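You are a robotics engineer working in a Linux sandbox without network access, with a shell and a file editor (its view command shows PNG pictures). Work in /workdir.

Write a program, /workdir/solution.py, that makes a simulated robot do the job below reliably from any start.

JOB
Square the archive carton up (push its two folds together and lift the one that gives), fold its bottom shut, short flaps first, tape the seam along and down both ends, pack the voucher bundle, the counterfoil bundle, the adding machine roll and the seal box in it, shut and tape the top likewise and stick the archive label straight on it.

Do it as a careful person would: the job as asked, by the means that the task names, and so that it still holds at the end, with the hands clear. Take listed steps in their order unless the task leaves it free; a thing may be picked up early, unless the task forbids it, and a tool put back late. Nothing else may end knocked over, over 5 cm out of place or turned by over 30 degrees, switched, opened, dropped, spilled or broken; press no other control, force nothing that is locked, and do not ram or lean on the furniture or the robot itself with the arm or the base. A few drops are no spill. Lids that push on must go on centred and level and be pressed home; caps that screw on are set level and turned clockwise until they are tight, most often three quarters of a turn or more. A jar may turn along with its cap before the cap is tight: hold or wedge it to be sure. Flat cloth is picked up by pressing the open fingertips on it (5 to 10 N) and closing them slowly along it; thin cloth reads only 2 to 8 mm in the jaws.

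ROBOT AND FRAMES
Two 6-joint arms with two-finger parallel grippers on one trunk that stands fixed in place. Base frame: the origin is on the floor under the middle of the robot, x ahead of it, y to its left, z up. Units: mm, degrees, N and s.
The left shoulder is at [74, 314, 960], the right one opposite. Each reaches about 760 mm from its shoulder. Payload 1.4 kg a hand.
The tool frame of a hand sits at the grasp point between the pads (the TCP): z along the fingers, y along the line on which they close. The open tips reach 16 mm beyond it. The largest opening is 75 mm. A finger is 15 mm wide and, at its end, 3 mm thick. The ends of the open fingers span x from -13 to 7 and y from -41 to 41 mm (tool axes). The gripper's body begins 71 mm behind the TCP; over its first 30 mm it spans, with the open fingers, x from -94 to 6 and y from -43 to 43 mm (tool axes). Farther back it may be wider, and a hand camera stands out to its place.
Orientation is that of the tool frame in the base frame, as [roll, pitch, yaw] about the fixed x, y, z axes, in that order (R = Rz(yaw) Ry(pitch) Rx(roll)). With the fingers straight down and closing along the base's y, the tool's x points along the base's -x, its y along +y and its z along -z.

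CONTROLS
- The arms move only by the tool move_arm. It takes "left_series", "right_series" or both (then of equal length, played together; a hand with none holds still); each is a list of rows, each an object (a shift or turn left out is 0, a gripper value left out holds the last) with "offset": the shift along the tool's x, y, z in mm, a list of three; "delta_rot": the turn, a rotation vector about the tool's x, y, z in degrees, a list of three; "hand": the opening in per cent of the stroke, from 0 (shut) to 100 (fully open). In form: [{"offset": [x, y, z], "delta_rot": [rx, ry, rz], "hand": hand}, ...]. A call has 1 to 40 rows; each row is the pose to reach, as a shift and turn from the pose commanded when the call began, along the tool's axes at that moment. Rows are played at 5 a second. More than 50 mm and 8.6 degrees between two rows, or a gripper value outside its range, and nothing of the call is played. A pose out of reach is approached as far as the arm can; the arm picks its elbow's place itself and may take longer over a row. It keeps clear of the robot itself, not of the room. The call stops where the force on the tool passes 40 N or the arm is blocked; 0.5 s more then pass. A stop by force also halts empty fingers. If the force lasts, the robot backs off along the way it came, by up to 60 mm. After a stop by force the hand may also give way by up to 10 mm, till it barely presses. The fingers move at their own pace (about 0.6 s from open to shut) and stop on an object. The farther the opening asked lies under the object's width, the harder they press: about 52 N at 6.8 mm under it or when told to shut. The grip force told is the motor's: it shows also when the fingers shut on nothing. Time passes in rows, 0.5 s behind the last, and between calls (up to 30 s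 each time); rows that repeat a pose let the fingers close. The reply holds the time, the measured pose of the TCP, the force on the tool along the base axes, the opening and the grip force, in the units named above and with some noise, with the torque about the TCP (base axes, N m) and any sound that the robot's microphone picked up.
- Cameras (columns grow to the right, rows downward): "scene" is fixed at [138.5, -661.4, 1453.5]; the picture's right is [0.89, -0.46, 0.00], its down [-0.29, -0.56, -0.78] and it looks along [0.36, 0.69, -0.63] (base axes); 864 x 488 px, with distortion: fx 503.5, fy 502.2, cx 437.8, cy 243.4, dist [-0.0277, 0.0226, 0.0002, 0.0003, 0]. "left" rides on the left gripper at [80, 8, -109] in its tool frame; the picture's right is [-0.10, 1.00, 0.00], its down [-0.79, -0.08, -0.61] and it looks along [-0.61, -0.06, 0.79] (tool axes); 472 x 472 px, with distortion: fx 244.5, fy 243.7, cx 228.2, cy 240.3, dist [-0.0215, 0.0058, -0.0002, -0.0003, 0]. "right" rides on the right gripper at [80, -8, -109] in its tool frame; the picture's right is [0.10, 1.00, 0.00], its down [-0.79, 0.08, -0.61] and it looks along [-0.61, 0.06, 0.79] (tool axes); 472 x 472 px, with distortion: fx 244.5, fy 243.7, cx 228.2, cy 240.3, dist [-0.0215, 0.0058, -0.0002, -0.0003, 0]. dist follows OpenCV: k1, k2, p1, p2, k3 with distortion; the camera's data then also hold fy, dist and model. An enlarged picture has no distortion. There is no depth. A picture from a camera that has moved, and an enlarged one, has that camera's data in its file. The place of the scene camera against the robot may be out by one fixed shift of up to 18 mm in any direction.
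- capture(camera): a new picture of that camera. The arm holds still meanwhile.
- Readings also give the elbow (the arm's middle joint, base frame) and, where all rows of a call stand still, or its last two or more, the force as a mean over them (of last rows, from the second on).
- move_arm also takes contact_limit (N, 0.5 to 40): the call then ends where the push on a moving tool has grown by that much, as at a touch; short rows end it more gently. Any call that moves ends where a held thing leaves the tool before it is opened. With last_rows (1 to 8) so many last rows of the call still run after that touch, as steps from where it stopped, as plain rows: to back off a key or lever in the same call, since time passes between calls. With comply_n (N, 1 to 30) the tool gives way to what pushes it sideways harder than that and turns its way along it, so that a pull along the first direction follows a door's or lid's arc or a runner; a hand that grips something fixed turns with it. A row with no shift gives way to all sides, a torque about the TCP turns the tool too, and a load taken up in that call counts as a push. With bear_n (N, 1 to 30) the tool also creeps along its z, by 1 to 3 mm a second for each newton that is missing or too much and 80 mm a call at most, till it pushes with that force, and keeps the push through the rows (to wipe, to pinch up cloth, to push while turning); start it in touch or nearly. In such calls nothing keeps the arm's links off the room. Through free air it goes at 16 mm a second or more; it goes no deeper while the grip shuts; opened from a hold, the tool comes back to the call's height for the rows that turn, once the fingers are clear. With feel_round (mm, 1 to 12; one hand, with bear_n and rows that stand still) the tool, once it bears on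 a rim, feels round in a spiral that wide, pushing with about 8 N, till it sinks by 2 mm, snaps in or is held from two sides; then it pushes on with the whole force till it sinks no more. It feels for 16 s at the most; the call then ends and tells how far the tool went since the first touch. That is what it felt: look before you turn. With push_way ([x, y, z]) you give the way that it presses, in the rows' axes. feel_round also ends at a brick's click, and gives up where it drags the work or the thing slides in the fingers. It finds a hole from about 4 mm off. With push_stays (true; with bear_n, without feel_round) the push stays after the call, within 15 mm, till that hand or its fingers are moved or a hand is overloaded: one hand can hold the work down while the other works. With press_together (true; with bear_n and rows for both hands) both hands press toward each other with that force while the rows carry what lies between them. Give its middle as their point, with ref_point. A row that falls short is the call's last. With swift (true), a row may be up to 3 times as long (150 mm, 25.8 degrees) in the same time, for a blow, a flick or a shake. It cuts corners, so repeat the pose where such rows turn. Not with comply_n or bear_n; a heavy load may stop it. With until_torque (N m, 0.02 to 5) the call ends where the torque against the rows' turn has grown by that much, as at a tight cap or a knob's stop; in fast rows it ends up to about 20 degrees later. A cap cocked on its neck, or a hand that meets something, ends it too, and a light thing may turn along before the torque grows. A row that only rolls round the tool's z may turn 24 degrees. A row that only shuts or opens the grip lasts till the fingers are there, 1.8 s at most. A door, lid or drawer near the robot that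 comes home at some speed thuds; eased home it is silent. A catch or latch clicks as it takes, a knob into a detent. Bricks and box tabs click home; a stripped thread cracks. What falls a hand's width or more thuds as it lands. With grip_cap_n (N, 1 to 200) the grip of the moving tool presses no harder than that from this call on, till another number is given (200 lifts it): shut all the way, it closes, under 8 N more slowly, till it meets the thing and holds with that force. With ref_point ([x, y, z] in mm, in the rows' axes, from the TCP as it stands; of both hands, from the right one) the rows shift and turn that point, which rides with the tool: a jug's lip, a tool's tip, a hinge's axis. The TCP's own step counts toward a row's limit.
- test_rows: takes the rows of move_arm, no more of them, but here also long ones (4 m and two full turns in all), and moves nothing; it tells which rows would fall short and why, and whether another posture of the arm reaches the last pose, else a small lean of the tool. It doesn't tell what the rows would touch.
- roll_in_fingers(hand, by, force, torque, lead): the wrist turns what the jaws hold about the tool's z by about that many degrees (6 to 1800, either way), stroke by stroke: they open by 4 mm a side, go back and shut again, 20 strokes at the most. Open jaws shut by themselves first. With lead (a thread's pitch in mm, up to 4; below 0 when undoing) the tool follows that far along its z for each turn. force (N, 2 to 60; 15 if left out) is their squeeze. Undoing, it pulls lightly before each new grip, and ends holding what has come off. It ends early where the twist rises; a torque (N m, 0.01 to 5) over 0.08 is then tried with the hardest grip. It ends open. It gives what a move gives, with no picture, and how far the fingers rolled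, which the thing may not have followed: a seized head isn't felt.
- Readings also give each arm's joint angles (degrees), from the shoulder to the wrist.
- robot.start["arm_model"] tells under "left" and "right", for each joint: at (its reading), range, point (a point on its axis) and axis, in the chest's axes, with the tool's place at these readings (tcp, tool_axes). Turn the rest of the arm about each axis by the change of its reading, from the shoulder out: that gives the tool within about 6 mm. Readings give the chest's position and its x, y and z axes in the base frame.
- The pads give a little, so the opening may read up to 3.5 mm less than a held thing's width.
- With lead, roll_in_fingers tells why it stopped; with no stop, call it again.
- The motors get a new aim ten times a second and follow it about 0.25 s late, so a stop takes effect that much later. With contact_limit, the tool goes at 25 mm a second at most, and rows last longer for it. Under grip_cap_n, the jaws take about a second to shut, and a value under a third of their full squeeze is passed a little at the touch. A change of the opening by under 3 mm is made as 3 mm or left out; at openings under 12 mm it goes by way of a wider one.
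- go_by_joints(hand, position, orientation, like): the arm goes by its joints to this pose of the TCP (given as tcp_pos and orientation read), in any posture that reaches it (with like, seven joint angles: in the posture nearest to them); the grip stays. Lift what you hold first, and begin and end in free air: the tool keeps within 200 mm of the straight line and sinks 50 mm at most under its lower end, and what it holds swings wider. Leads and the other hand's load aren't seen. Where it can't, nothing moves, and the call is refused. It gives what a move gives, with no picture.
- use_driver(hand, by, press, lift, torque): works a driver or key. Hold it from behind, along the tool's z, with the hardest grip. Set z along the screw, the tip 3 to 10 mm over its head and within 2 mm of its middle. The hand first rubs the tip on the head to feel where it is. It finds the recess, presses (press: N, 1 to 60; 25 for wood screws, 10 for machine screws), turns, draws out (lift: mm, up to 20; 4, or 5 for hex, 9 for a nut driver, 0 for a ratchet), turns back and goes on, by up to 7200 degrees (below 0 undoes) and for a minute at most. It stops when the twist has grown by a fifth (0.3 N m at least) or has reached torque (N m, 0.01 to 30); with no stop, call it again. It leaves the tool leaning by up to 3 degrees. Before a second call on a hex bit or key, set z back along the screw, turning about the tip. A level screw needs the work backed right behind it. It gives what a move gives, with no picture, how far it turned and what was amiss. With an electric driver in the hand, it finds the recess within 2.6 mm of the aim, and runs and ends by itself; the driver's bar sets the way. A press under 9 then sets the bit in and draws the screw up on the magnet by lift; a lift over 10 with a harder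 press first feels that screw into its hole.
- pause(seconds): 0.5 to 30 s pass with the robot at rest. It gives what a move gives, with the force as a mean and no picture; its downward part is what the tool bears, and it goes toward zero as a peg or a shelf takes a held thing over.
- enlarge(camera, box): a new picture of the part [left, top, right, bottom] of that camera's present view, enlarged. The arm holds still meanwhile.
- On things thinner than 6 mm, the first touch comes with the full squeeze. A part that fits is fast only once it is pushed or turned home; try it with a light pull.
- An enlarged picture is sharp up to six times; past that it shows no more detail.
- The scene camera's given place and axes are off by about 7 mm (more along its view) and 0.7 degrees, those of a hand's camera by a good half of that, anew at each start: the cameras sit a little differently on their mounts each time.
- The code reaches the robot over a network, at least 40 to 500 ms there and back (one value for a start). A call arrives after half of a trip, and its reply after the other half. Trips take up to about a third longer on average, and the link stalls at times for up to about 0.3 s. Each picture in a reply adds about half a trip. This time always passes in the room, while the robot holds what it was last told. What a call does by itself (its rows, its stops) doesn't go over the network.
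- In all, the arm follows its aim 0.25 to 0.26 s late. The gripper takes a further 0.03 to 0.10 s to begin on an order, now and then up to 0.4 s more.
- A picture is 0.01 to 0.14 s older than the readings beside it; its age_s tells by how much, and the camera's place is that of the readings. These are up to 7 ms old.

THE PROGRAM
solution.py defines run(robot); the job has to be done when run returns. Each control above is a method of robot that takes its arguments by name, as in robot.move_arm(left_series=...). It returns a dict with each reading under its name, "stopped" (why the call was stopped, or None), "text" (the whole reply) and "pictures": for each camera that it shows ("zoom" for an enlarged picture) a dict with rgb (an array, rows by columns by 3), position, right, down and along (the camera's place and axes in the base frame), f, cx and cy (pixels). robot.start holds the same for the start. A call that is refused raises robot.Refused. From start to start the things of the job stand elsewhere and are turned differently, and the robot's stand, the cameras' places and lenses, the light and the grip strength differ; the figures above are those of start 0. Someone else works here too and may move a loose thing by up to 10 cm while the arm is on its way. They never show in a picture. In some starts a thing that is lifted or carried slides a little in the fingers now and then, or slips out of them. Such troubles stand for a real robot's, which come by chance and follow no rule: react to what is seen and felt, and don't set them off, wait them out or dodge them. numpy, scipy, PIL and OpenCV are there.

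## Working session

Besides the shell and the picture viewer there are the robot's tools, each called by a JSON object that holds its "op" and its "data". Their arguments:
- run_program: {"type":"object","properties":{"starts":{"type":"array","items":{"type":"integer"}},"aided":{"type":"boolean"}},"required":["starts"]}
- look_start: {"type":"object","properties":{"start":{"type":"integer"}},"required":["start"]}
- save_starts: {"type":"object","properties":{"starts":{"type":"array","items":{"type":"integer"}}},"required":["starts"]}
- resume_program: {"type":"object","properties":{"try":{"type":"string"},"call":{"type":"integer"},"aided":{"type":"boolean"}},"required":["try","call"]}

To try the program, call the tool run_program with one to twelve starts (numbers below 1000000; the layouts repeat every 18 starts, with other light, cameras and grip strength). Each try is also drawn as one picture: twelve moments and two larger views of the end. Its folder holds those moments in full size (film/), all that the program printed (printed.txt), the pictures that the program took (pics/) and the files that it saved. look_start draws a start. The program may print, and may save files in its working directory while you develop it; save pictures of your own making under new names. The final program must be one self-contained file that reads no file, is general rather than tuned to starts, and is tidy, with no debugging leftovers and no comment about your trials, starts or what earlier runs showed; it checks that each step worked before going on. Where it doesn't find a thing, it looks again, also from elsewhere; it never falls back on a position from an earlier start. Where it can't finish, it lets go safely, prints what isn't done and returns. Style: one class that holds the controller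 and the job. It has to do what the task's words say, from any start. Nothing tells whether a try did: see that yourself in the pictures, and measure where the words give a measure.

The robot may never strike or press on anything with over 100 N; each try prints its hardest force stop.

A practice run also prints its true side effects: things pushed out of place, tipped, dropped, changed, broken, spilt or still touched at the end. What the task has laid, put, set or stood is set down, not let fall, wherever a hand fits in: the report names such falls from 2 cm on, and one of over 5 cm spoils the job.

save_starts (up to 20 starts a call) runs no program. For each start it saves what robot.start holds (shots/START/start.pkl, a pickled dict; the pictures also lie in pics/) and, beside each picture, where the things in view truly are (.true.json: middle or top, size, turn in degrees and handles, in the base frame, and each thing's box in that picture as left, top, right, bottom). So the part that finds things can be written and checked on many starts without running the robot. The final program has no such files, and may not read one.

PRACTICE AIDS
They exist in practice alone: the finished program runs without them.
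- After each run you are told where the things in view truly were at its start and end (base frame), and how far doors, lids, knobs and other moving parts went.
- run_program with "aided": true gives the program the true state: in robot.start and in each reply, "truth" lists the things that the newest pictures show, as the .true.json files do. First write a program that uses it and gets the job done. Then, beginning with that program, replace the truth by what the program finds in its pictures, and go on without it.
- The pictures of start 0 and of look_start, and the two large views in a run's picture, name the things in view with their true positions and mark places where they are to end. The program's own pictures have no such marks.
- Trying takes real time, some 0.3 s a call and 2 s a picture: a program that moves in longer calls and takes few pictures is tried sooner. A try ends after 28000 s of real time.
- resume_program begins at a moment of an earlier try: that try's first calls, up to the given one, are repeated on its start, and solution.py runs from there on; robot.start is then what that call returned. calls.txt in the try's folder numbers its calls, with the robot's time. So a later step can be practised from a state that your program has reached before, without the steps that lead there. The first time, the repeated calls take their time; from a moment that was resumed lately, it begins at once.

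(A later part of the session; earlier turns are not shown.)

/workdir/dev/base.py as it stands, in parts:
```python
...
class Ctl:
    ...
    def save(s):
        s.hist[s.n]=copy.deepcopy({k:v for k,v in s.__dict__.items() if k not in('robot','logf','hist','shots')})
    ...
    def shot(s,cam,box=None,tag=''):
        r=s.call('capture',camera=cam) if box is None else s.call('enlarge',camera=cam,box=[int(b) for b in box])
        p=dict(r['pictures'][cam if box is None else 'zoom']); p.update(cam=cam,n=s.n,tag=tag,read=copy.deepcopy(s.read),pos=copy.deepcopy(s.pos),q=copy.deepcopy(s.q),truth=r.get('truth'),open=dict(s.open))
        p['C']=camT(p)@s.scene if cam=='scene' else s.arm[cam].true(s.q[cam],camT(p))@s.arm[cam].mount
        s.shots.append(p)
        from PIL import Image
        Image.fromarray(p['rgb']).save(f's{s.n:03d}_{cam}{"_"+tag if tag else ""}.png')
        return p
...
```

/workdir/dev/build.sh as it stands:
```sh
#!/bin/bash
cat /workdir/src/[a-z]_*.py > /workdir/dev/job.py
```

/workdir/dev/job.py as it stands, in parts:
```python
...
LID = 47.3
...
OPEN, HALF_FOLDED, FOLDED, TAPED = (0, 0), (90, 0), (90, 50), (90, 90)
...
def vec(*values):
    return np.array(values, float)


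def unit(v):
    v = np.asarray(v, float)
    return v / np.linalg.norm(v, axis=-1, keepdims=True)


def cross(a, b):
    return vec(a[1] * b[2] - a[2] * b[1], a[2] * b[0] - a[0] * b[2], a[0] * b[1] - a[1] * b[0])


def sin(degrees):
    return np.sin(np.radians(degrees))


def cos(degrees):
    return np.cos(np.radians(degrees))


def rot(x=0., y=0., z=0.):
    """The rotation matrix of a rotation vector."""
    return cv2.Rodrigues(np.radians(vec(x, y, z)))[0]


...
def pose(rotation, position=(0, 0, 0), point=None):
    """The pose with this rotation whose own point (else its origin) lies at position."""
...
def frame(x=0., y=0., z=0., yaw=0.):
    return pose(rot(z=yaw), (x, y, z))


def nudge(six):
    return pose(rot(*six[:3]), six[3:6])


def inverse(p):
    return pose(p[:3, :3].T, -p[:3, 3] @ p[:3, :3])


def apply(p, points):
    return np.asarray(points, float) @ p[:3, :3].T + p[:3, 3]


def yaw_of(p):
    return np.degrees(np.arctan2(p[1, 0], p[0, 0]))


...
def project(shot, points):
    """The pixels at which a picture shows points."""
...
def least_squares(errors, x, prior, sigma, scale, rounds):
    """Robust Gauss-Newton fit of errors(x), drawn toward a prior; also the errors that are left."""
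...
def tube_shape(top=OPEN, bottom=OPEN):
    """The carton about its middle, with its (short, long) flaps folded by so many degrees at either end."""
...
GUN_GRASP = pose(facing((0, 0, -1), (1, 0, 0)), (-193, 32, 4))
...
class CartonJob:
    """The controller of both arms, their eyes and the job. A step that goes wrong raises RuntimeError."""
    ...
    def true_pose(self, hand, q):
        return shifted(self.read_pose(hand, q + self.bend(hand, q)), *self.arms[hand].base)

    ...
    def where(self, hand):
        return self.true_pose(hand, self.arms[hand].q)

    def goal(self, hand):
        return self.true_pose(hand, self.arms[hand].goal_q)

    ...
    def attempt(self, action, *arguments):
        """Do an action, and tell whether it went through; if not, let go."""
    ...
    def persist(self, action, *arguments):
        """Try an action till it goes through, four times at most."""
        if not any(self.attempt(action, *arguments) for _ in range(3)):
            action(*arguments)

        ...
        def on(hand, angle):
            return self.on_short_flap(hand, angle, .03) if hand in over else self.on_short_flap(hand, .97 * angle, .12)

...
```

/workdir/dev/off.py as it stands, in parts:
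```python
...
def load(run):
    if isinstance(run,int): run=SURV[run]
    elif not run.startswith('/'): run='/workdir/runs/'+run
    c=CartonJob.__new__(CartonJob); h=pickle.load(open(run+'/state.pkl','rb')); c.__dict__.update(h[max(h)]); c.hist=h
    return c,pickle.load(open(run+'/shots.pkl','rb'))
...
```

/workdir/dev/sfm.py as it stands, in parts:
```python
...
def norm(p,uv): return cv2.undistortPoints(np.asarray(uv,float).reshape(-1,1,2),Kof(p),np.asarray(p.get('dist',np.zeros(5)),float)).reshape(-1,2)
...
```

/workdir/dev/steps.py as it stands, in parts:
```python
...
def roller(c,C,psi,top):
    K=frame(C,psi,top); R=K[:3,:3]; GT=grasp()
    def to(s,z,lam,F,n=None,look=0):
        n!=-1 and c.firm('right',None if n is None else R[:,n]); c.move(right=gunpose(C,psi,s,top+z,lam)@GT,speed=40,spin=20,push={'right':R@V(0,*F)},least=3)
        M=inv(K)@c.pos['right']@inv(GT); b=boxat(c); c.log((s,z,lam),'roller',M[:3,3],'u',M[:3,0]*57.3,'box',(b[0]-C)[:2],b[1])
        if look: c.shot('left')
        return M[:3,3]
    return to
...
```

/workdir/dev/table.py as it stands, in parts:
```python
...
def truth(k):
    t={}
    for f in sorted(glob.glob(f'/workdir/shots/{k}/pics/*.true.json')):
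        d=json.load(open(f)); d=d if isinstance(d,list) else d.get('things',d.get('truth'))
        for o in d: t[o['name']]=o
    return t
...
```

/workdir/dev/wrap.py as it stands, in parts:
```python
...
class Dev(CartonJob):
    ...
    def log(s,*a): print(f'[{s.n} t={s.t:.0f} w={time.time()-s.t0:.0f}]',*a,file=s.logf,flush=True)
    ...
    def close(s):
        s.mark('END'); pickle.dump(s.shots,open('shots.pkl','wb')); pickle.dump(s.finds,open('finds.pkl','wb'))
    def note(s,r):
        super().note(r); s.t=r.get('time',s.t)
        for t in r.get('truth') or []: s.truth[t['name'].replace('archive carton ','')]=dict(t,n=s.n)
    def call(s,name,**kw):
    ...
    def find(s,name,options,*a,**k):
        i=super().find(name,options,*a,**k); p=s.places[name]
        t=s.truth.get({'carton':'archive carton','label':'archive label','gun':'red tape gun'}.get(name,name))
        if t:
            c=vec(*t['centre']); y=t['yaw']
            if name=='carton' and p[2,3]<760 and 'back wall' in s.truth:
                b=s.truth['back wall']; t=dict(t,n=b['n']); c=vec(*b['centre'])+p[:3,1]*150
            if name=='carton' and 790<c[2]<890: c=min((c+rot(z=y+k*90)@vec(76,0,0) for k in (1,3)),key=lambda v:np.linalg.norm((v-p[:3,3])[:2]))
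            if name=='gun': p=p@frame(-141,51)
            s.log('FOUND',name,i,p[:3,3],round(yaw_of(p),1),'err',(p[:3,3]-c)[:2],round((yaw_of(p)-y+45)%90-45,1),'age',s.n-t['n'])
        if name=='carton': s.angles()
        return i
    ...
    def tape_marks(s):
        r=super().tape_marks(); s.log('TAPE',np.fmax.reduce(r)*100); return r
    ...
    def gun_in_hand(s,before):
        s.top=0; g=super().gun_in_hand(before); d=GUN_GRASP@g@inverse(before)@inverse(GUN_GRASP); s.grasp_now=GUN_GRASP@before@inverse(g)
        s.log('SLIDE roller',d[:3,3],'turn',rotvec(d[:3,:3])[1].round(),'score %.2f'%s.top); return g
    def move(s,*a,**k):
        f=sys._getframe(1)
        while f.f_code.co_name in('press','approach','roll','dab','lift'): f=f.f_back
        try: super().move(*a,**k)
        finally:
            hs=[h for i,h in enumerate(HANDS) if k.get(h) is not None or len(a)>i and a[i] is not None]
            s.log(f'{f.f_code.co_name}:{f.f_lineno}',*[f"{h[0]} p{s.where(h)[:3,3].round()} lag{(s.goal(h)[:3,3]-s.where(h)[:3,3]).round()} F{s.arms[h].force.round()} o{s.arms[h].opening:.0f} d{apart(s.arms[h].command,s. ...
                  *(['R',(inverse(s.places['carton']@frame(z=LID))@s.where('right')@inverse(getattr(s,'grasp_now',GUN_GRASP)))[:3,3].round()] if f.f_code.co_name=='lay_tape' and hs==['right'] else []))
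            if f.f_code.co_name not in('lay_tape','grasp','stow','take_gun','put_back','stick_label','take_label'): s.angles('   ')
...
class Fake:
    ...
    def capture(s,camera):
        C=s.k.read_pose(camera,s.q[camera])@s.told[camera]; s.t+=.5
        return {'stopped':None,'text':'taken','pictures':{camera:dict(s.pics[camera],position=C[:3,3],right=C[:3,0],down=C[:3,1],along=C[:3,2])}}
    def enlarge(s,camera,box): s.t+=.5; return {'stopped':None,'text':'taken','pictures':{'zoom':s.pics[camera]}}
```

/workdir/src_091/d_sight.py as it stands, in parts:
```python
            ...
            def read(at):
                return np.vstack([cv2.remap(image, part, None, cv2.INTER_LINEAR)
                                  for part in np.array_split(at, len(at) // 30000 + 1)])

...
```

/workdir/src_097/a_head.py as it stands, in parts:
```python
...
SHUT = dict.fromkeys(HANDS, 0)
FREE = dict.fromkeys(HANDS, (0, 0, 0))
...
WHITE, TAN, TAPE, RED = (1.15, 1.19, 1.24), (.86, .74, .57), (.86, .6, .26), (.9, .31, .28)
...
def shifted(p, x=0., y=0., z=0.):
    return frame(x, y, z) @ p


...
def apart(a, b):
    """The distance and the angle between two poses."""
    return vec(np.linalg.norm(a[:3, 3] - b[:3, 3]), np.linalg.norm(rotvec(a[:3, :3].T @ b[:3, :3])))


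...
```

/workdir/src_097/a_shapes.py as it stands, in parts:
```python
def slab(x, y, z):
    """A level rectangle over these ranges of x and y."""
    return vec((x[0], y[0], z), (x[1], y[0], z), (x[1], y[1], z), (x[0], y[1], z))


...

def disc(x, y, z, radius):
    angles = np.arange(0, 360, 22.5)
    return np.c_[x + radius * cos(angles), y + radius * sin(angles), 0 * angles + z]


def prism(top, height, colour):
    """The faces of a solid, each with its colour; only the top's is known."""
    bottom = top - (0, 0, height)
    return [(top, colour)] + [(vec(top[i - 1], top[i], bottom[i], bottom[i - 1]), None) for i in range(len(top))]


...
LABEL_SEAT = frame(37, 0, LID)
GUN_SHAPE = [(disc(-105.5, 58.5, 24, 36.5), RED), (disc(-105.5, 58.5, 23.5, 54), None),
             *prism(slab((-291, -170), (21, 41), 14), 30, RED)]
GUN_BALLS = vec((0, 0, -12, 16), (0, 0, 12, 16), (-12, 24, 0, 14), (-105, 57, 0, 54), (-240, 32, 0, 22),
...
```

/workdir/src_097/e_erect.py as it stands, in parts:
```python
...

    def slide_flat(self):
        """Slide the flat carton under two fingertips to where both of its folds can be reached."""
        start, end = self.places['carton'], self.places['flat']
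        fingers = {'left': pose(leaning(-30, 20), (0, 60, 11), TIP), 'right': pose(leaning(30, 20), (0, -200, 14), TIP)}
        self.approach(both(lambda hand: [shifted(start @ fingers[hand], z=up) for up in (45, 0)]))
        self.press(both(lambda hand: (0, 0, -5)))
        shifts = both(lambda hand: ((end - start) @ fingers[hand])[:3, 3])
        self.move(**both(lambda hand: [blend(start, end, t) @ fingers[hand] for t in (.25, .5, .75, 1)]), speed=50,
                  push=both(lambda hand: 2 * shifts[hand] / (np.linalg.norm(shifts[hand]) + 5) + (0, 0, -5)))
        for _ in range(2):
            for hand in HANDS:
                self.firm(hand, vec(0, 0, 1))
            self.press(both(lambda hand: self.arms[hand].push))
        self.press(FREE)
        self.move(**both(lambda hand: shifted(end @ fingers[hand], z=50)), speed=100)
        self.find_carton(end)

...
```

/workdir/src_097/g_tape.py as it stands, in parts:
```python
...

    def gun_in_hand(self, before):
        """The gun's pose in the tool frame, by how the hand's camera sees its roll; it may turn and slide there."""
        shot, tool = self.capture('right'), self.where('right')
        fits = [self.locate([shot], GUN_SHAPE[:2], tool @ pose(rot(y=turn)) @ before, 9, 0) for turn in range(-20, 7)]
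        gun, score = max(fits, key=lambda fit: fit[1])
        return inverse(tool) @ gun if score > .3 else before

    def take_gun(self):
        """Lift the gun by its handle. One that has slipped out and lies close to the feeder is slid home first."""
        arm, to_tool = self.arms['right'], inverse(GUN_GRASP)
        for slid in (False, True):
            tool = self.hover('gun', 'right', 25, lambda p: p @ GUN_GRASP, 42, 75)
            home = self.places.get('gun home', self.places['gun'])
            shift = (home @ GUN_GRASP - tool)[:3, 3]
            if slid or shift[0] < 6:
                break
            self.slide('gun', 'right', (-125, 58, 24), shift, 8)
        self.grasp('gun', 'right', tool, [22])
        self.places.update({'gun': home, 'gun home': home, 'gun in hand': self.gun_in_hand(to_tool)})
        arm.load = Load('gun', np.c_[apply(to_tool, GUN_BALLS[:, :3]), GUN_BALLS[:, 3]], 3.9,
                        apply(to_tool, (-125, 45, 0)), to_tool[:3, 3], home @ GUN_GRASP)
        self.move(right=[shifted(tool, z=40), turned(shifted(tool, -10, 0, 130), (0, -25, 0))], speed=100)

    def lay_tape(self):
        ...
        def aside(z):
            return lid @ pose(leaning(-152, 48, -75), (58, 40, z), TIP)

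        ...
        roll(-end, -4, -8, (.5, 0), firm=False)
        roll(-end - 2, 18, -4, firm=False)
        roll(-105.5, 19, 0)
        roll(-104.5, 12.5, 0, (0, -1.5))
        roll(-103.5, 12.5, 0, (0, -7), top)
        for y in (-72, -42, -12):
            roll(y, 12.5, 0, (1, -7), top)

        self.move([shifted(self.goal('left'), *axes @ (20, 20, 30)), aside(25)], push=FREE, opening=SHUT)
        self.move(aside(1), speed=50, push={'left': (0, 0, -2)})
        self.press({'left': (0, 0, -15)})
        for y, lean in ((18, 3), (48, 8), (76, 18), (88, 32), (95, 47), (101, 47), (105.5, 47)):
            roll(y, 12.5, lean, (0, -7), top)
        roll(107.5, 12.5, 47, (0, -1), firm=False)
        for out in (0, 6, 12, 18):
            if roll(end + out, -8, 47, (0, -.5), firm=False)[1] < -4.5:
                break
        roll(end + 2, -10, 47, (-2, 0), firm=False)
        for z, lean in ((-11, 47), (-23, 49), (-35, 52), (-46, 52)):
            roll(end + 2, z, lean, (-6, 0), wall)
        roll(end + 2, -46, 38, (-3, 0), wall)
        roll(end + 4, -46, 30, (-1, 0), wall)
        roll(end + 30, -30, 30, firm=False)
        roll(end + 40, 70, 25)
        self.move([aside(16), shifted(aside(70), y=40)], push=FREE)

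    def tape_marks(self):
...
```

```bash
cd /workdir; cat > dev/probe.py <<'E'
"""tape pass with a picture and the truth after each step"""
from wrap import *
class Probe(Dev):
    watch=True
    def true_lid(s):
        c=s.truth['archive carton']; est=s.places['carton']; yaw=c['yaw']; cc=vec(*c['centre'])
        cc=min((cc+rot(z=yaw+k*90)@vec(76,0,0) for k in (1,3)),key=lambda v:np.linalg.norm((v-est[:3,3])[:2]))
        return frame(*cc[:2],cc[2]+LID,yaw_of(est)-((yaw_of(est)-yaw+45)%90-45))
    def move(s,*a,**k):
        f=sys._getframe(1)
        while f.f_code.co_name in('press','approach','roll','dab','lift'): f=f.f_back
        CartonJob.move(s,*a,**k)
        if f.f_code.co_name=='lay_tape':
            R=(inverse(s.places['carton']@frame(z=LID))@s.where('right')@inverse(getattr(s,'grasp_now',GUN_GRASP)))[:3,3].round()
            F=s.arms['right'].force.round()
            if s.watch:
                s.enlarge(s.places['carton'][:3,3]+(0,0,60),220)
                T=s.true_lid(); g=s.truth['red tape gun']; d=inverse(s.places['carton']@frame(z=LID))@T
                a,b=(apply(inverse(T),v) for v in (g['centre'],g['handles'][0]))
                u=unit(a-b); ang=np.degrees(np.arctan2(17,94)); # centre (-141,51), handle (-235,34)
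                n=unit(cross(u,cross(vec(-1,0,0),u))); ex=rot(*n*-ang)@u; ey=cross(n,ex); roller=a+141*ex-51*ey
                fl=' '.join(k.split()[0][0]+'%.1f'%v['now'] for k,v in sorted(s.truth.items()) if 'flap' in k and v['now']>60 and v['n']==s.n)
                s.log(f'{f.f_lineno} R',R,'F',F,'TRUE',roller.round(),'lean %.0f tilt %.1f'%(np.degrees(np.arctan2(-ex[1],-ex[2])),np.degrees(np.arcsin(ex[0]))),'box',d[:3,3].round(),'%.0f'%yaw_of(d),s.truth['archive carton']['tilt'],fl,'age',s.n-g['n'],s.n-s.truth['archive carton']['n'])
            else: s.log(f'{f.f_lineno} R',R,'F',F)
    def one_pass(s,bottom=OPEN):
        try:
            s.persist(s.take_gun); s.attempt(s.lay_tape); s.persist(s.put_back,'right')
            s.find('carton',[(tube_shape(t,bottom),s.places['carton']) for t in (TAPED,FOLDED)]); s.tape_marks()
        except Exception: s.log('FAIL',traceback.format_exc())
        finally: s.close()
E
cat > dev/pr.sh <<'E'
#!/bin/bash
# pr.sh run call [extra]
cat > /workdir/solution.py <<F
import sys
sys.path.insert(0,'/workdir/dev')
from probe import *
def run(robot):
    Probe(robot,('$1',$2)).one_pass($3)
F
bash /workdir/dev/build.sh
E
bash dev/pr.sh 096_start141 132
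```

```text
(no output)
```

{"op": "resume_program", "data": {"try": "096_start141", "call": 132, "aided": true}}

```text
start 141: the program ran to its end; ended at 482 s after 109 calls; force stops 0; side effects: none; picture: runs/100_start141/film.png
truly, at the start (base frame, mm): archive carton middle [500.0, 95.0, 752.0], turned -71.0 degrees; voucher bundle middle [469.0, 326.0, 776.0], turned -93.0 degrees; archive carton inside top [462.0, 82.0, 828.0], turned -71.0 degrees; counterfoil bundle middle [666.0, 316.0, 774.0], turned -93.0 degrees; adding machine roll middle [570.0, 365.0, 781.0], turned -93.0 degrees; seal box middle [565.0, 277.0, 777.0], turned -93.0 degrees; archive label middle [443.0, -292.0, 837.0], turned -91.0 degrees; archive carton back bottom flap middle [469.0, -74.0, 761.0], turned to 0.0 degrees (shut 90.0, open 0.0); archive carton front bottom flap middle [421.0, 67.0, 752.0], turned to 0.0 degrees (shut 90.0, open 0.0); archive carton left bottom flap middle [413.0, 102.0, 758.0], turned to 0.0 degrees (shut 90.0, open 0.0); archive carton right bottom flap middle [484.0, -106.0, 754.0], turned to -0.0 degrees (shut 90.0, open 0.0); archive carton back wall middle [549.0, -47.0, 761.0], turned to 178.0 degrees (shut 90.0, open 0.0); archive carton left wall middle [488.0, 128.0, 758.0], turned to 2.0 degrees (shut 90.0, open 0.0); label feeder middle [469.0, -292.0, 799.0], turned -91.0 degrees; archive carton back top flap middle [628.0, -20.0, 761.0], turned to 0.0 degrees (shut 90.0, open 0.0); archive carton front top flap middle [579.0, 122.0, 752.0], turned to 0.0 degrees (shut 90.0, open 0.0)
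truly, at the end (base frame, mm): archive carton middle [433.0, -78.0, 871.0], turned -28.0 degrees; voucher bundle middle [469.0, 326.0, 776.0], turned -93.0 degrees; archive carton inside top [469.0, -10.0, 911.0], turned -28.0 degrees; counterfoil bundle middle [666.0, 316.0, 774.0], turned -93.0 degrees; adding machine roll middle [570.0, 365.0, 781.0], turned -93.0 degrees; seal box middle [565.0, 277.0, 777.0], turned -93.0 degrees; archive label middle [443.0, -292.0, 837.0], turned -91.0 degrees; archive carton left bottom flap middle [406.0, 22.0, 911.0], turned to 92.6 degrees (shut 90.0, open 0.0); archive carton left wall middle [373.0, 41.0, 871.0], turned to 87.5 degrees (shut 90.0, open 0.0); archive carton back bottom flap middle [492.0, 22.0, 917.0], turned to 90.4 degrees (shut 90.0, open 0.0); archive carton front bottom flap middle [451.0, -44.0, 917.0], turned to 90.3 degrees (shut 90.0, open 0.0); archive carton back wall middle [510.0, 56.0, 871.0], turned to 92.5 degrees (shut 90.0, open 0.0); archive carton right bottom flap middle [538.0, -44.0, 912.0], turned to 92.5 degrees (shut 90.0, open 0.0); archive carton left top flap middle [373.0, 41.0, 792.0], turned to 0.0 degrees (shut 90.0, open 0.0); label feeder middle [469.0, -292.0, 799.0], turned -91.0 degrees; archive carton front top flap middle [433.0, -78.0, 788.0], turned to -0.4 degrees (shut 90.0, open 0.0)
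truly, parts that move: archive carton back bottom flap turns from 90 (shut) to 0 (open) degrees: 0 at the start, -7.1 to 90.4 on the way, 90.4 at the end; archive carton front bottom flap turns from 90 (shut) to 0 (open) degrees: 0 at the start, 0 to 90.4 on the way, 90.3 at the end; archive carton left bottom flap turns from 90 (shut) to 0 (open) degrees: 0 at the start, 0 to 163.1 on the way, 92.6 at the end; archive carton right bottom flap turns from 90 (shut) to 0 (open) degrees: -0 at the start, -0 to 162.8 on the way, 92.5 at the end; archive carton back wall turns from 90 (shut) to 0 (open) degrees: 178 at the start, 45 to 178 on the way, 92.5 at the end; archive carton left wall turns from 90 (shut) to 0 (open) degrees: 2 at the start, 2 to 135 on the way, 87.5 at the end; archive carton back top flap turns from 90 (shut) to 0 (open) degrees: 0 at the start, -1.4 to 4.1 on the way, -0.8 at the end; archive carton front top flap turns from 90 (shut) to 0 (open) degrees: 0 at the start, -1.3 to 1.8 on the way, -0.4 at the end
```

```bash
cd /workdir; cat > dev/pv.sh <<'E'
#!/bin/bash
sed -E 's/ w=[0-9]+\]/]/; s/ t=[0-9]+//; s/\.([] ])/\1/g; s/  +/ /g; s/\[ /[/g' runs/$1/log.txt | awk '/heard/{s=$0; sub(/.*heard: /,"",s); gsub(/[]\047]/,"",s); t=t" "s; next} /\] [0-9]+ R/{print $0, t; t=""; next} /SLIDE|TAPE|TROUBLE|FOUND carton|STOP|FAIL|Error|AIM/{print substr($0,1,140)}'
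E
bash dev/pv.sh 100_start141
```

```text
[142] SLIDE roller [1.9 0.8 6.8] turn -2.0 score 0.40
[147] 1444 R [-9 -163 -21] F [0 -0 -4] TRUE [-1 -163 -17] lean -8 tilt 0.2 box [-1 -7 -0] -0 90 l92.7 r92.5 age 0 0 
[149] 1445 R [-9 -163 -21] F [-1 0 -4] TRUE [-1 -163 -16] lean -8 tilt 0.2 box [-1 -7 -0] -0 90 b89.8 f90.4 l92.7 r92.5 age 0 0 
[150] SLIDE roller [-2.3 -1.1 -10.1] turn 3.0 score 0.36
[152] 1449 R [-0 -141 -50] F [-2 -0 -4] TRUE [-10 -145 -51] lean -7 tilt -2.5 box [-1 -7 -0] -0 90 b89.8 f90.4 l92.7 r92.5 age 0 0 
[154] 1450 R [1 -132 -47] F [2 0 -4] TRUE [-8 -134 -49] lean -8 tilt -2.0 box [-1 -7 -0] -0 90 b89.8 f90.4 l92.7 r92.5 age 0 0 
[156] 1451 R [-1 -125 -43] F [3 -0 -4] TRUE [-13 -130 -45] lean -7 tilt -2.7 box [-1 -7 -0] -0 90 b89.9 f90.4 l92.7 r92.5 age 0 0 
[158] 1452 R [0 -121 -44] F [2 -3 -4] TRUE [-10 -130 -46] lean -6 tilt -1.9 box [-1 -7 -0] -0 90 b89.9 f90.4 l92.7 r92.5 age 0 0  rip
[160] 1454 R [0 -121 -39] F [4 -4 -5] TRUE [-10 -129 -41] lean -7 tilt -2.2 box [-1 -7 -0] -0 90 b89.9 f90.4 l92.7 r92.5 age 0 0 
[162] 1454 R [1 -120 -19] F [1 -2 -5] TRUE [-10 -127 -21] lean -7 tilt -2.5 box [-1 -6 1] -0 90 b90.2 f90.4 l92.7 r92.5 age 0 0  rip
[164] 1454 R [0 -119 -7] F [3 -3 -5] TRUE [-10 -128 -9] lean -7 tilt -2.2 box [-2 -5 1] -0 90 b90.4 f90.4 l92.7 r92.5 age 0 0  rip
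[166] 1455 R [-2 -125 -3] F [2 0 -5] TRUE [-10 -129 -5] lean -6 tilt -2.4 box [-2 -6 -0] -0 90 b90.3 f90.4 l92.7 r92.5 age 0 0 
[168] 1456 R [-2 -122 12] F [-1 -1 -6] TRUE [-10 -124 11] lean -4 tilt -2.5 box [-2 -6 -0] -0 90 b90.3 f90.4 l92.7 r92.5 age 0 0 
[170] 1457 R [-0 -104 18] F [2 0 -3] TRUE [-9 -105 16] lean -0 tilt -2.6 box [-2 -6 -0] -0 90 b90.3 f90.4 l92.7 r92.5 age 0 0 
[172] 1458 R [-1 -104 15] F [2 -1 -2] TRUE [-9 -105 14] lean 0 tilt -2.3 box [-2 -6 -0] -0 90 b90.4 f90.4 l92.7 r92.5 age 0 0  rip
[174] 1459 R [0 -103 13] F [2 -0 4] TRUE [-7 -106 13] lean 1 tilt -2.0 box [-2 -6 -0] -0 90 b90.4 f90.4 l92.7 r92.5 age 0 0 
[176] 1461 R [1 -63 13] F [-1 -1 3] TRUE [-6 -69 12] lean 1 tilt -2.0 box [-2 -6 -0] -0 90 b90.4 f90.4 l92.7 age 0 0  rip
[178] 1461 R [-0 -39 14] F [2 -0 3] TRUE [-8 -42 14] lean 0 tilt -2.3 box [-2 -6 -0] -0 90 b90.4 f90.4 l92.7 age 0 0  rip
[180] 1461 R [0 -13 14] F [2 -1 4] TRUE [-7 -16 13] lean 1 tilt -2.0 box [-2 -6 -0] -0 90 b90.4 f90.4 l92.7 age 0 0  rip
[182] 1463 R [0 -6 14] F [1 -0 4] TRUE [-12 -22 13] lean -0 tilt -1.6 box [12 5 -0] -6 90 b90.4 f90.4 l92.7 age 0 0 
[184] 1464 R [0 -6 14] F [1 -1 4] TRUE [-10 -22 13] lean -0 tilt -1.6 box [10 6 -0] -6 90 b90.4 f90.4 l92.7 age 0 0 
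[186] 1465 R [0 -5 14] F [1 -1 4] TRUE [-10 -22 13] lean -0 tilt -1.6 box [10 6 -0] -6 90 b90.4 f90.4 l92.7 age 0 0 
[188] 1467 R [1 3 14] F [-1 -2 2] TRUE [-12 -16 13] lean 7 tilt -0.5 box [10 6 -0] -6 90 b90.4 f90.4 l92.7 age 0 0 
[190] 1467 R [2 46 15] F [4 1 3] TRUE [-15 31 12] lean 9 tilt -0.4 box [10 6 -0] -6 90 b90.4 f90.4 l92.7 age 0 0 
[192] 1467 R [1 75 15] F [2 0 3] TRUE [-18 57 13] lean 19 tilt 1.1 box [10 6 -0] -6 90 b90.4 f90.4 l92.7 age 0 0 
[194] 1467 R [1 90 14] F [0 -3 1] TRUE [-21 71 12] lean 33 tilt 1.5 box [10 6 -0] -6 90 b90.4 f90.4 l92.7 age 0 0 
[196] 1467 R [1 97 14] F [0 -0 1] TRUE [-24 78 12] lean 47 tilt 2.7 box [10 6 -0] -6 90 b90.4 f90.4 l92.7 age 0 0 
[198] 1467 R [-0 100 13] F [2 -1 2] TRUE [-25 80 13] lean 49 tilt 2.6 box [10 6 -0] -6 90 b90.4 f90.4 l92.7 age 0 0  snap
[200] 1467 R [0 104 14] F [0 -1 2] TRUE [-25 85 12] lean 48 tilt 2.6 box [10 6 -0] -6 90 b90.4 f90.4 l92.7 age 0 0 
[202] 1468 R [2 107 17] F [1 -2 -4] TRUE [-25 91 13] lean 49 tilt 2.6 box [10 6 -0] -6 90 b90.4 f90.4 l92.7 age 0 0 
[204] 1470 R [8 117 17] F [1 -0 -0] TRUE [-21 101 12] lean 49 tilt 3.8 box [10 6 -0] -6 90 b90.4 f90.4 l92.7 age 0 0 
[206] 1470 R [10 123 17] F [0 -0 -1] TRUE [-20 107 13] lean 50 tilt 4.3 box [10 6 -0] -6 90 b90.4 f90.4 l92.7 age 0 0 
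[208] 1470 R [9 137 8] F [-1 -1 -4] TRUE [-19 124 2] lean 48 tilt 4.7 box [10 6 -0] -6 90 b90.4 f90.4 l92.7 age 0 0 
[210] 1470 R [5 142 -0] F [-0 -1 -4] TRUE [-23 128 -6] lean 48 tilt 3.9 box [10 6 -0] -6 90 b90.4 f90.4 l92.7 age 0 0 
[212] 1472 R [10 137 -5] F [-2 3 -4] TRUE [-14 126 -10] lean 47 tilt 5.7 box [10 6 -0] -6 90 b90.4 f90.4 l92.7 age 0 0 
[214] 1474 R [-0 119 -7] F [-5 3 -4] TRUE [-23 124 -13] lean 47 tilt -3.1 box [16 -7 -0] 1 90 b90.4 f90.4 l92.7 age 0 0 
[216] 1474 R [-2 120 -22] F [-5 2 -3] TRUE [-24 124 -28] lean 49 tilt -3.0 box [16 -7 -0] 1 90 b90.4 f90.3 l92.7 age 0 0 
[218] 1474 R [-2 120 -34] F [-6 0 -3] TRUE [-23 124 -40] lean 52 tilt -2.9 box [16 -7 -0] 1 90 b90.4 f90.3 l92.7 age 0 0 
[220] 1474 R [-2 121 -46] F [-4 2 -4] TRUE [-24 124 -52] lean 52 tilt -3.4 box [16 -7 -0] 1 90 b90.4 f90.3 l92.7 age 0 0 
[222] 1475 R [-3 122 -48] F [-1 2 -6] TRUE [-25 126 -55] lean 39 tilt -3.5 box [16 -7 -0] 1 90 b90.4 f90.3 l92.7 age 0 0 
[224] 1476 R [-1 125 -46] F [-0 2 -4] TRUE [-24 130 -52] lean 30 tilt -3.0 box [16 -7 -0] 1 90 b90.4 f90.3 l92.7 age 0 0 
[226] 1477 R [-6 152 -38] F [1 -0 -4] TRUE [-29 154 -45] lean 30 tilt -4.3 box [16 -7 -0] 1 90 b90.4 f90.3 l92.7 age 0 0 
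[228] 1478 R [-1 163 71] F [1 -1 -5] TRUE [-25 169 63] lean 25 tilt -3.1 box [16 -7 -0] 1 90 b90.4 f90.3 l92.7 age 0 0 
[230] 1479 R [-1 163 71] F [-0 0 -4] TRUE [-28 163 63] lean 25 tilt -3.7 box [21 -1 -0] 2 90 b90.4 f90.3 l92.6 age 0 0 
[241] FOUND carton 0 [462.5 -7 871.3] 62.4 err [-6.2 3.9] 0.4 age 0
[241] TAPE [84.4 83.7 79.4 3.3 4.6 19.2 nan 1.8]
```

```bash
cd /workdir; python - <<'E'
import sys,pickle,re; sys.path.insert(0,'dev')
from wrap import *
ims=[]
for d,k in (('097_start132',1),('097_start174',0),('097_start175',1)):
    log=open(f'runs/{d}/log.txt').read(); shots={s.n:s for s in pickle.load(open(f'runs/{d}/shots.pkl','rb'))}
    ns=[int(x) for x in re.findall(r'\[(\d+) t=[^\]]*\] SLIDE',log)]
    ims.append(np.vstack([shots[n].rgb for n in ns[2*k:2*k+2]]))
Image.fromarray(np.hstack(ims)).save('sheet.png')
E
```

```text
(no output)
```

View /workdir/sheet.png

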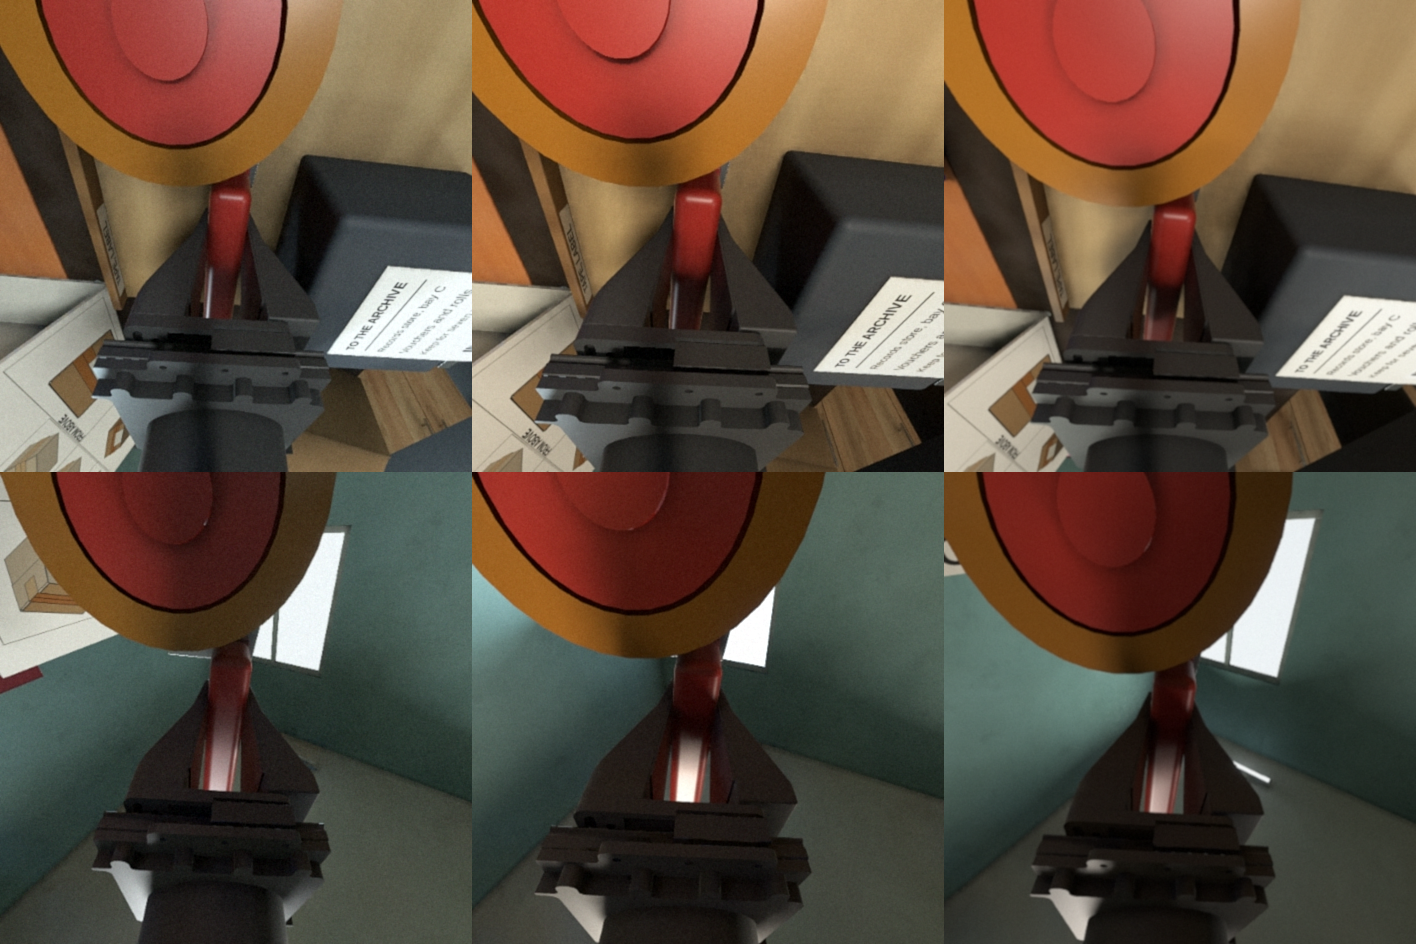

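```bash
cd /workdir; cat > dev/rim.py <<'E'
import sys,pickle,glob,re; sys.path.insert(0,'/workdir/dev')
from wrap import *
HUB=vec(-105.5,58.5,24)
def rimfit(shot,tool,before,R=37.):
    angles=np.arange(0,360,5.)
    rings=apply(tool@before,HUB+np.multiply.outer(np.arange(26,48,.1),np.c_[cos(angles),sin(angles),0*angles]))
    red=cv2.remap(shot.rgb[...,0]+np.float32(1),project(shot,rings).astype(np.float32),None,cv2.INTER_LINEAR)
    red=cv2.GaussianBlur(red,(1,0),1,sigmaY=3)
    rim=rings[red.argmin(0),range(len(angles))][red.min(0)>1]
    def moved(x): return nudge([0,*x,0,0])@before
    def errors(x):
        eye,*points=apply(inverse(tool@moved(x)),[shot.pose[:3,3],*rim])-HUB
        sights=points-eye
        return (np.linalg.norm(eye-sights*eye[2]/sights[:,2:],axis=1)-R)/.1
    x,left=least_squares(errors,np.zeros(3),0,(8,3,5),3,8)
    return moved(x),x,np.median(abs(left))*.1,len(rim)
if __name__=='__main__':
  out=[]
  for d in sorted(sum((glob.glob(f'/workdir/runs/{r}_start*') for r in sys.argv[1:]),[])):
    log=open(d+'/log.txt').read(); st=pickle.load(open(d+'/state.pkl','rb')); shots={s.n:s for s in pickle.load(open(d+'/shots.pkl','rb'))}
    for part in log.split('MARK take_gun')[1:]:
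        sl=re.findall(r'\[(\d+) t=[^\]]*\] SLIDE roller \[([^\]]*)\] turn (\S+) score (\S+)',part)
        if len(sl)<2: continue
        n0,n1=int(sl[0][0]),int(sl[1][0]); k=max(x for x in st if x<n0); j=Dev.__new__(Dev); j.__dict__.update(st[k])
        s=shots[n1]; g=s.truth['red tape gun']; c=s.truth['archive carton']
        yaw=c['yaw']; cc=vec(*c['centre']); est=j.places['carton']
        cc=min((cc+rot(z=yaw+k*90)@vec(76,0,0) for k in (1,3)),key=lambda v:np.linalg.norm((v-est[:3,3])[:2]))
        yw=yaw_of(est)-((yaw_of(est)-yaw+45)%90-45); true=frame(*cc[:2],est[2,3],yw)
        a,b=(apply(inverse(true),v) for v in (g['centre'],g['handles'][0]))
        tool=inverse(est)@j.true_pose('right',s.q['right']); gun=tool@inverse(GUN_GRASP)
        ma,mb=apply(gun,[(-141,51,0),(-235,34,0)])
        slope=((a-b)[0]-(ma-mb)[0])/94; err=(a-ma)[0]+141*slope
        g0,x0,m0,c0=rimfit(shots[n0],j.true_pose('right',shots[n0].q['right']),inverse(GUN_GRASP))
        g1,x1,m1,c1=rimfit(s,j.true_pose('right',s.q['right']),g0)
        dd=GUN_GRASP@g1@inverse(g0)@inverse(GUN_GRASP)
        out.append((err,-dd[2,3],x0[0],np.degrees(slope),x1[0],(b-mb)[0],est[2,3]<830,m0,m1,c0,c1))
        if abs(x1[0])>.6 or max(m0,m1)>.2 or len(out)%8==0: print(d[-12:],'first',x0,'%.2f %d'%(m0,c0),'second',x1,'%.2f %d'%(m1,c1),'tilt %.1f err %.1f corr %.1f'%(np.degrees(slope),err,-dd[2,3]))
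  o=np.array(out); e=o[:,0]-o[:,1]; print('left',e.mean(),e.std(),e.min(),e.max(),'bot',e[o[:,6]==0].mean(),'top',e[o[:,6]==1].mean(),'tilt left',(o[:,3]-o[:,4]).std(),'first',o[:,2].mean(),o[:,2].std(),'corr',np.corrcoef(o[:,2],e)[0,1],np.corrcoef(o[:,2],o[:,3]-o[:,4])[0,1],o[:,7:].max(0),o[:,7:].min(0))
E
python dev/rim.py 096 097 099
```

```text
096_start110 first [ 1.3 -0.9  2.4] 0.06 32 second [-0.6  0.3 -0.5] 0.07 29 tilt 0.2 err 0.0 corr 2.0
096_start110 first [ 2.1 -0.8  2.6] 0.09 32 second [-0.9  0.1 -0.1] 0.05 29 tilt 0.5 err 2.2 corr 2.9
096_start112 first [-1.3 -0.3 -0.7] 0.04 33 second [-1.7  0.9 -0. ] 0.06 34 tilt -0.2 err 2.8 corr 5.6
096_start112 first [-0.1 -0.1 -0.1] 0.06 34 second [-0.7  0.6 -0. ] 0.05 34 tilt -0.5 err 2.5 corr 2.5
096_start132 first [ 0.9 -0.8 -0.5] 0.04 39 second [-1.1  0.6  0.6] 0.03 38 tilt 0.0 err -7.3 corr 3.6
096_start141 first [ 0.2 -0.3  1.7] 0.04 34 second [-0.6  0.4  0. ] 0.03 33 tilt 1.2 err 3.7 corr 1.9
096_start148 first [-1.6  0.8  1.6] 0.05 39 second [-0.1  0.3  0. ] 0.12 38 tilt 0.6 err 7.0 corr 0.2
097_start132 first [-2.4 -0.4 -1.7] 0.04 39 second [-0.8  0.4  0.3] 0.07 39 tilt 0.9 err -1.2 corr 2.7
097_start132 first [-2.1 -0.4 -0.5] 0.06 39 second [-5.3  0.6  1.1] 0.08 39 tilt 4.8 err 19.1 corr 17.9
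097_start163 first [-0.  -0.5  0.7] 0.05 38 second [-1. -0. -1.] 0.05 36 tilt 0.9 err 4.5 corr 3.4
097_start163 first [-0.4 -0.9  0.6] 0.04 38 second [-1.   0.1  0.7] 0.05 37 tilt 1.4 err 6.9 corr 3.5
097_start165 first [ 0.7 -0.1  0.1] 0.05 34 second [-0.6  0.2 -0.3] 0.03 33 tilt 0.2 err -0.7 corr 1.9
097_start167 first [-1.9 -1.  -0.7] 0.04 33 second [-1.3  0.9  0.9] 0.04 34 tilt 0.3 err 1.5 corr 4.5
097_start169 first [-0.8 -1.4 -1.1] 0.04 37 second [ 0.8 -0.3 -1.7] 0.05 36 tilt 1.3 err -5.0 corr -2.5
097_start171 first [-2.2 -1.1 -1.4] 0.06 38 second [-0.1  0.3 -0.1] 0.05 38 tilt 0.1 err 2.9 corr 0.3
097_start172 first [-2.5 -0.9 -0.1] 0.07 36 second [-1.  -0.1  0. ] 0.07 36 tilt 0.8 err -0.6 corr 3.2
097_start172 first [-2.2 -1.1  0.8] 0.05 36 second [-1.4  0.3 -0.5] 0.08 36 tilt 0.9 err 3.6 corr 4.8
097_start174 first [ 1.4 -0.9  1.2] 0.07 33 second [-1.2  0.1  0.2] 0.04 32 tilt 0.6 err 6.6 corr 4.0
097_start174 first [ 0.9 -0.9  0.2] 0.05 33 second [-1.2  0.4  0.7] 0.04 32 tilt 0.6 err 4.1 corr 4.2
097_start174 first [ 1.5 -0.7  0.6] 0.06 33 second [-0.8  0.6 -0. ] 0.07 32 tilt 0.7 err 3.5 corr 2.7
097_start175 first [ 0.  -1.  -1.8] 0.04 39 second [-0.7  0.2 -2.4] 0.04 38 tilt 0.8 err 2.0 corr 2.3
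097_start175 first [-0.2 -0.2  0.8] 0.03 39 second [-3.4  0.1 -1.2] 0.04 38 tilt 3.7 err 12.0 corr 11.4
097_start175 first [3.7 0.2 0.4] 0.07 39 second [-3.  -0.6 -1. ] 0.04 37 tilt 1.0 err -0.2 corr 10.0
099_start177 first [-0.7 -1.3  2.3] 0.03 33 second [-1.2  0.6  0.5] 0.04 32 tilt 0.6 err -0.3 corr 4.1
099_start177 first [ 1.4 -1.2 -1.1] 0.04 33 second [-1.1  0.2  1. ] 0.04 33 tilt 1.2 err 4.4 corr 3.6
099_start179 first [ 0.5 -0.4 -0.2] 0.04 35 second [-1.4  0.9  0.9] 0.04 34 tilt 1.0 err -5.3 corr 4.7
099_start179 first [-0.3  0.4  1.8] 0.04 34 second [-1.6  0.7  1.4] 0.04 33 tilt 0.8 err 0.0 corr 5.3
099_start180 first [ 0.4 -0.9 -0.4] 0.04 38 second [-0.2  0.2 -1.7] 0.03 37 tilt 0.6 err 1.3 corr 0.5
099_start188 first [-1.  -0.6  1.5] 0.03 34 second [-1.3  0.9 -0.6] 0.05 32 tilt 0.6 err 2.5 corr 4.3
099_start188 first [ 1.7 -1.4 -0.8] 0.05 34 second [-1.2  1.3  0.8] 0.05 33 tilt 0.9 err -2.5 corr 4.0
099_start189 first [ 0.9 -0.6  0.6] 0.06 35 second [ 0.8 -0.4 -1.1] 0.07 35 tilt 1.3 err 1.8 corr -2.5
099_start190 first [-1.9 -1.3 -0.3] 0.04 35 second [ 0.3 -0.3 -0.7] 0.04 35 tilt 1.0 err 2.0 corr -1.2
099_start191 first [ 1.3 -0.7  0.7] 0.05 38 second [-1.  -0.1 -1. ] 0.05 37 tilt 0.9 err -4.3 corr 3.2
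099_start194 first [-1.1 -0.1 -1.7] 0.04 37 second [ 0.7 -0.5 -1.2] 0.04 37 tilt 0.6 err 1.3 corr -2.4
099_start195 first [-1.8  0.5 -0.4] 0.04 32 second [-0.8  0.3 -0.8] 0.03 33 tilt 1.0 err 3.8 corr 2.6
left -0.10947021017757984 4.036141724464978 -10.928689230914705 8.050244730769096 bot -0.950345352488583 top 0.8399049504961336 tilt left 1.5024457032838963 first -0.4068241706026059 1.4612308420631563 corr -0.3617832541690499 0.00936192980974589 [ 0.1  0.1 40.  40. ] [ 0.  0. 32. 29.]
```

```bash
cd /workdir; python - <<'E'
import re
def sub(f,a,b):
    s=open(f).read(); assert s.count(a)==1,(f,a,s.count(a)); open(f,'w').write(s.replace(a,b))
g='src/g_tape.py'
s=open(g).read()
i=s.index('    def gun_in_hand'); j=s.index('    def take_gun')
s=s[:i]+'''    def gun_in_hand(self, before):
        """The gun's pose in the tool frame, by the dark rim that the hand's camera sees round its hub."""
        shot, tool = self.capture('right'), self.where('right')
        rings = apply(tool @ before, [disc(*GUN_HUB, radius, 5) for radius in np.arange(24, 50, .1)])
        red = cv2.remap(shot.rgb[..., 0] + np.float32(9), project(shot, rings).astype(np.float32), None,
                        cv2.INTER_LINEAR)
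        darkness = red[20:-20] / (np.minimum(red[:-40], red[40:]) + 1)
        rim = rings[20 + darkness.argmin(0), range(72)][red.all(0)]

        def errors(x):
            points = apply(inverse(tool @ nudge([0, *x, 0, 0]) @ before), [shot.pose[:3, 3], *rim]) - GUN_HUB
            eye, sights = points[0], points[1:] - points[0]
            return 10 * (np.linalg.norm(eye - sights * eye[2] / sights[:, 2:], axis=1) - 37)

        x, misses = least_squares(errors, np.zeros(3), 0, (8, 3, 5), 3, 10)
        return nudge([0, *x, 0, 0]) @ before if (abs(misses) < 3).sum() > 15 else before

'''+s[j:]
open(g,'w').write(s)
sub('src/a_head.py','''def disc(x, y, z, radius):
    angles = np.arange(0, 360, 22.5)''','''def disc(x, y, z, radius, step=22.5):
    angles = np.arange(0, 360, step)''') if 'def disc' in open('src/a_head.py').read() else sub('src/a_shapes.py','''def disc(x, y, z, radius):
    angles = np.arange(0, 360, 22.5)''','''def disc(x, y, z, radius, step=22.5):
    angles = np.arange(0, 360, step)''')
sub('src/a_shapes.py','''GUN_SHAPE = [(disc(-105.5, 58.5, 24, 36.5), RED), (disc(-105.5, 58.5, 23.5, 54), None),
             *prism(slab((-291, -170), (21, 41), 14), 30, RED)]''','''GUN_HUB = vec(-105.5, 58.5, 24)
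GUN_SHAPE = [(disc(*GUN_HUB, 36.5), RED), (disc(*GUN_HUB - (0, 0, .5), 54), None),
             *prism(slab((-291, -170), (21, 41), 14), 30, RED)]''')
sub(g,'''        self.move([shifted(self.goal('left'), *axes @ (20, 20, 30)), aside(25)], push=FREE, opening=SHUT)
''','''        self.lift_off('left', 14)
        self.move([shifted(self.goal('left'), *axes @ (20, 20, 16)), aside(25)], opening=SHUT)
''')
sub(g,'''        self.move([aside(16), shifted(aside(70), y=40)], push=FREE)
''','''        self.lift_off('left', 15)
        self.move(shifted(aside(70), y=40))
''')
sub(g,'for out in (0, 6, 12, 18):','for out in range(0, 36, 6):')
sub('src/e_erect.py','''    def slide_flat(self):''','''    def lift_off(self, hand, height):
        """End the hand's push and rise, without dragging what it has pressed on."""
        self.move(**{hand: shifted(self.goal(hand), z=height)}, push=FREE, least=4)

    def slide_flat(self):''')
E
grep -n "FINGER_EDGES" src/*.py dev/*.py | cut -c1-80; bash dev/build.sh; python - <<'E'
import sys,pickle,glob,re; sys.path.insert(0,'/workdir/dev')
from wrap import *
from rim import rimfit
o=[]
for d in sorted(glob.glob('/workdir/runs/097_start*')+glob.glob('/workdir/runs/099_start*')):
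    log=open(d+'/log.txt').read(); st=pickle.load(open(d+'/state.pkl','rb')); shots={s.n:s for s in pickle.load(open(d+'/shots.pkl','rb'))}
    for n in map(int,re.findall(r'\[(\d+) t=[^\]]*\] SLIDE',log)):
        k=max(x for x in st if x<n); j=CartonJob.__new__(CartonJob); j.__dict__.update(st[k]); s=shots[n]; j.arms['right'].q=s.q['right']; j.capture=lambda h:s
        a=rimfit(s,j.where('right'),inverse(GUN_GRASP))[0]
        o.append([apart(a,j.gun_in_hand(nudge([0,t,0,x,0,0])@inverse(GUN_GRASP)))[0] for t,x in ((0,0),(8,0),(-8,0),(12,0),(-12,0),(0,6),(0,-6))])
o=np.array(o); print(len(o),o.max(0),np.median(o,0),(o>3).sum(0))
E
```

```text
src/a_shapes.py:80:FINGER_EDGES = np.vstack([np.linspace(vec(*a) * (1, side, 1),
src/e_erect.py:192:            edges = apply(tool, FINGER_EDGES)
dev/job.py:271:FINGER_EDGES = np.vstack([np.linspace(vec(*a) * (1, side, 1), vec
dev/job.py:1170:            edges = apply(tool, FINGER_EDGES)
100 [ 3.6 51.9  3.4 65.2 52.9  2.7  3.8] [0.6 0.7 0.6 1.9 0.7 0.7 0.6] [ 1  4  1 39  5  0  2]
```

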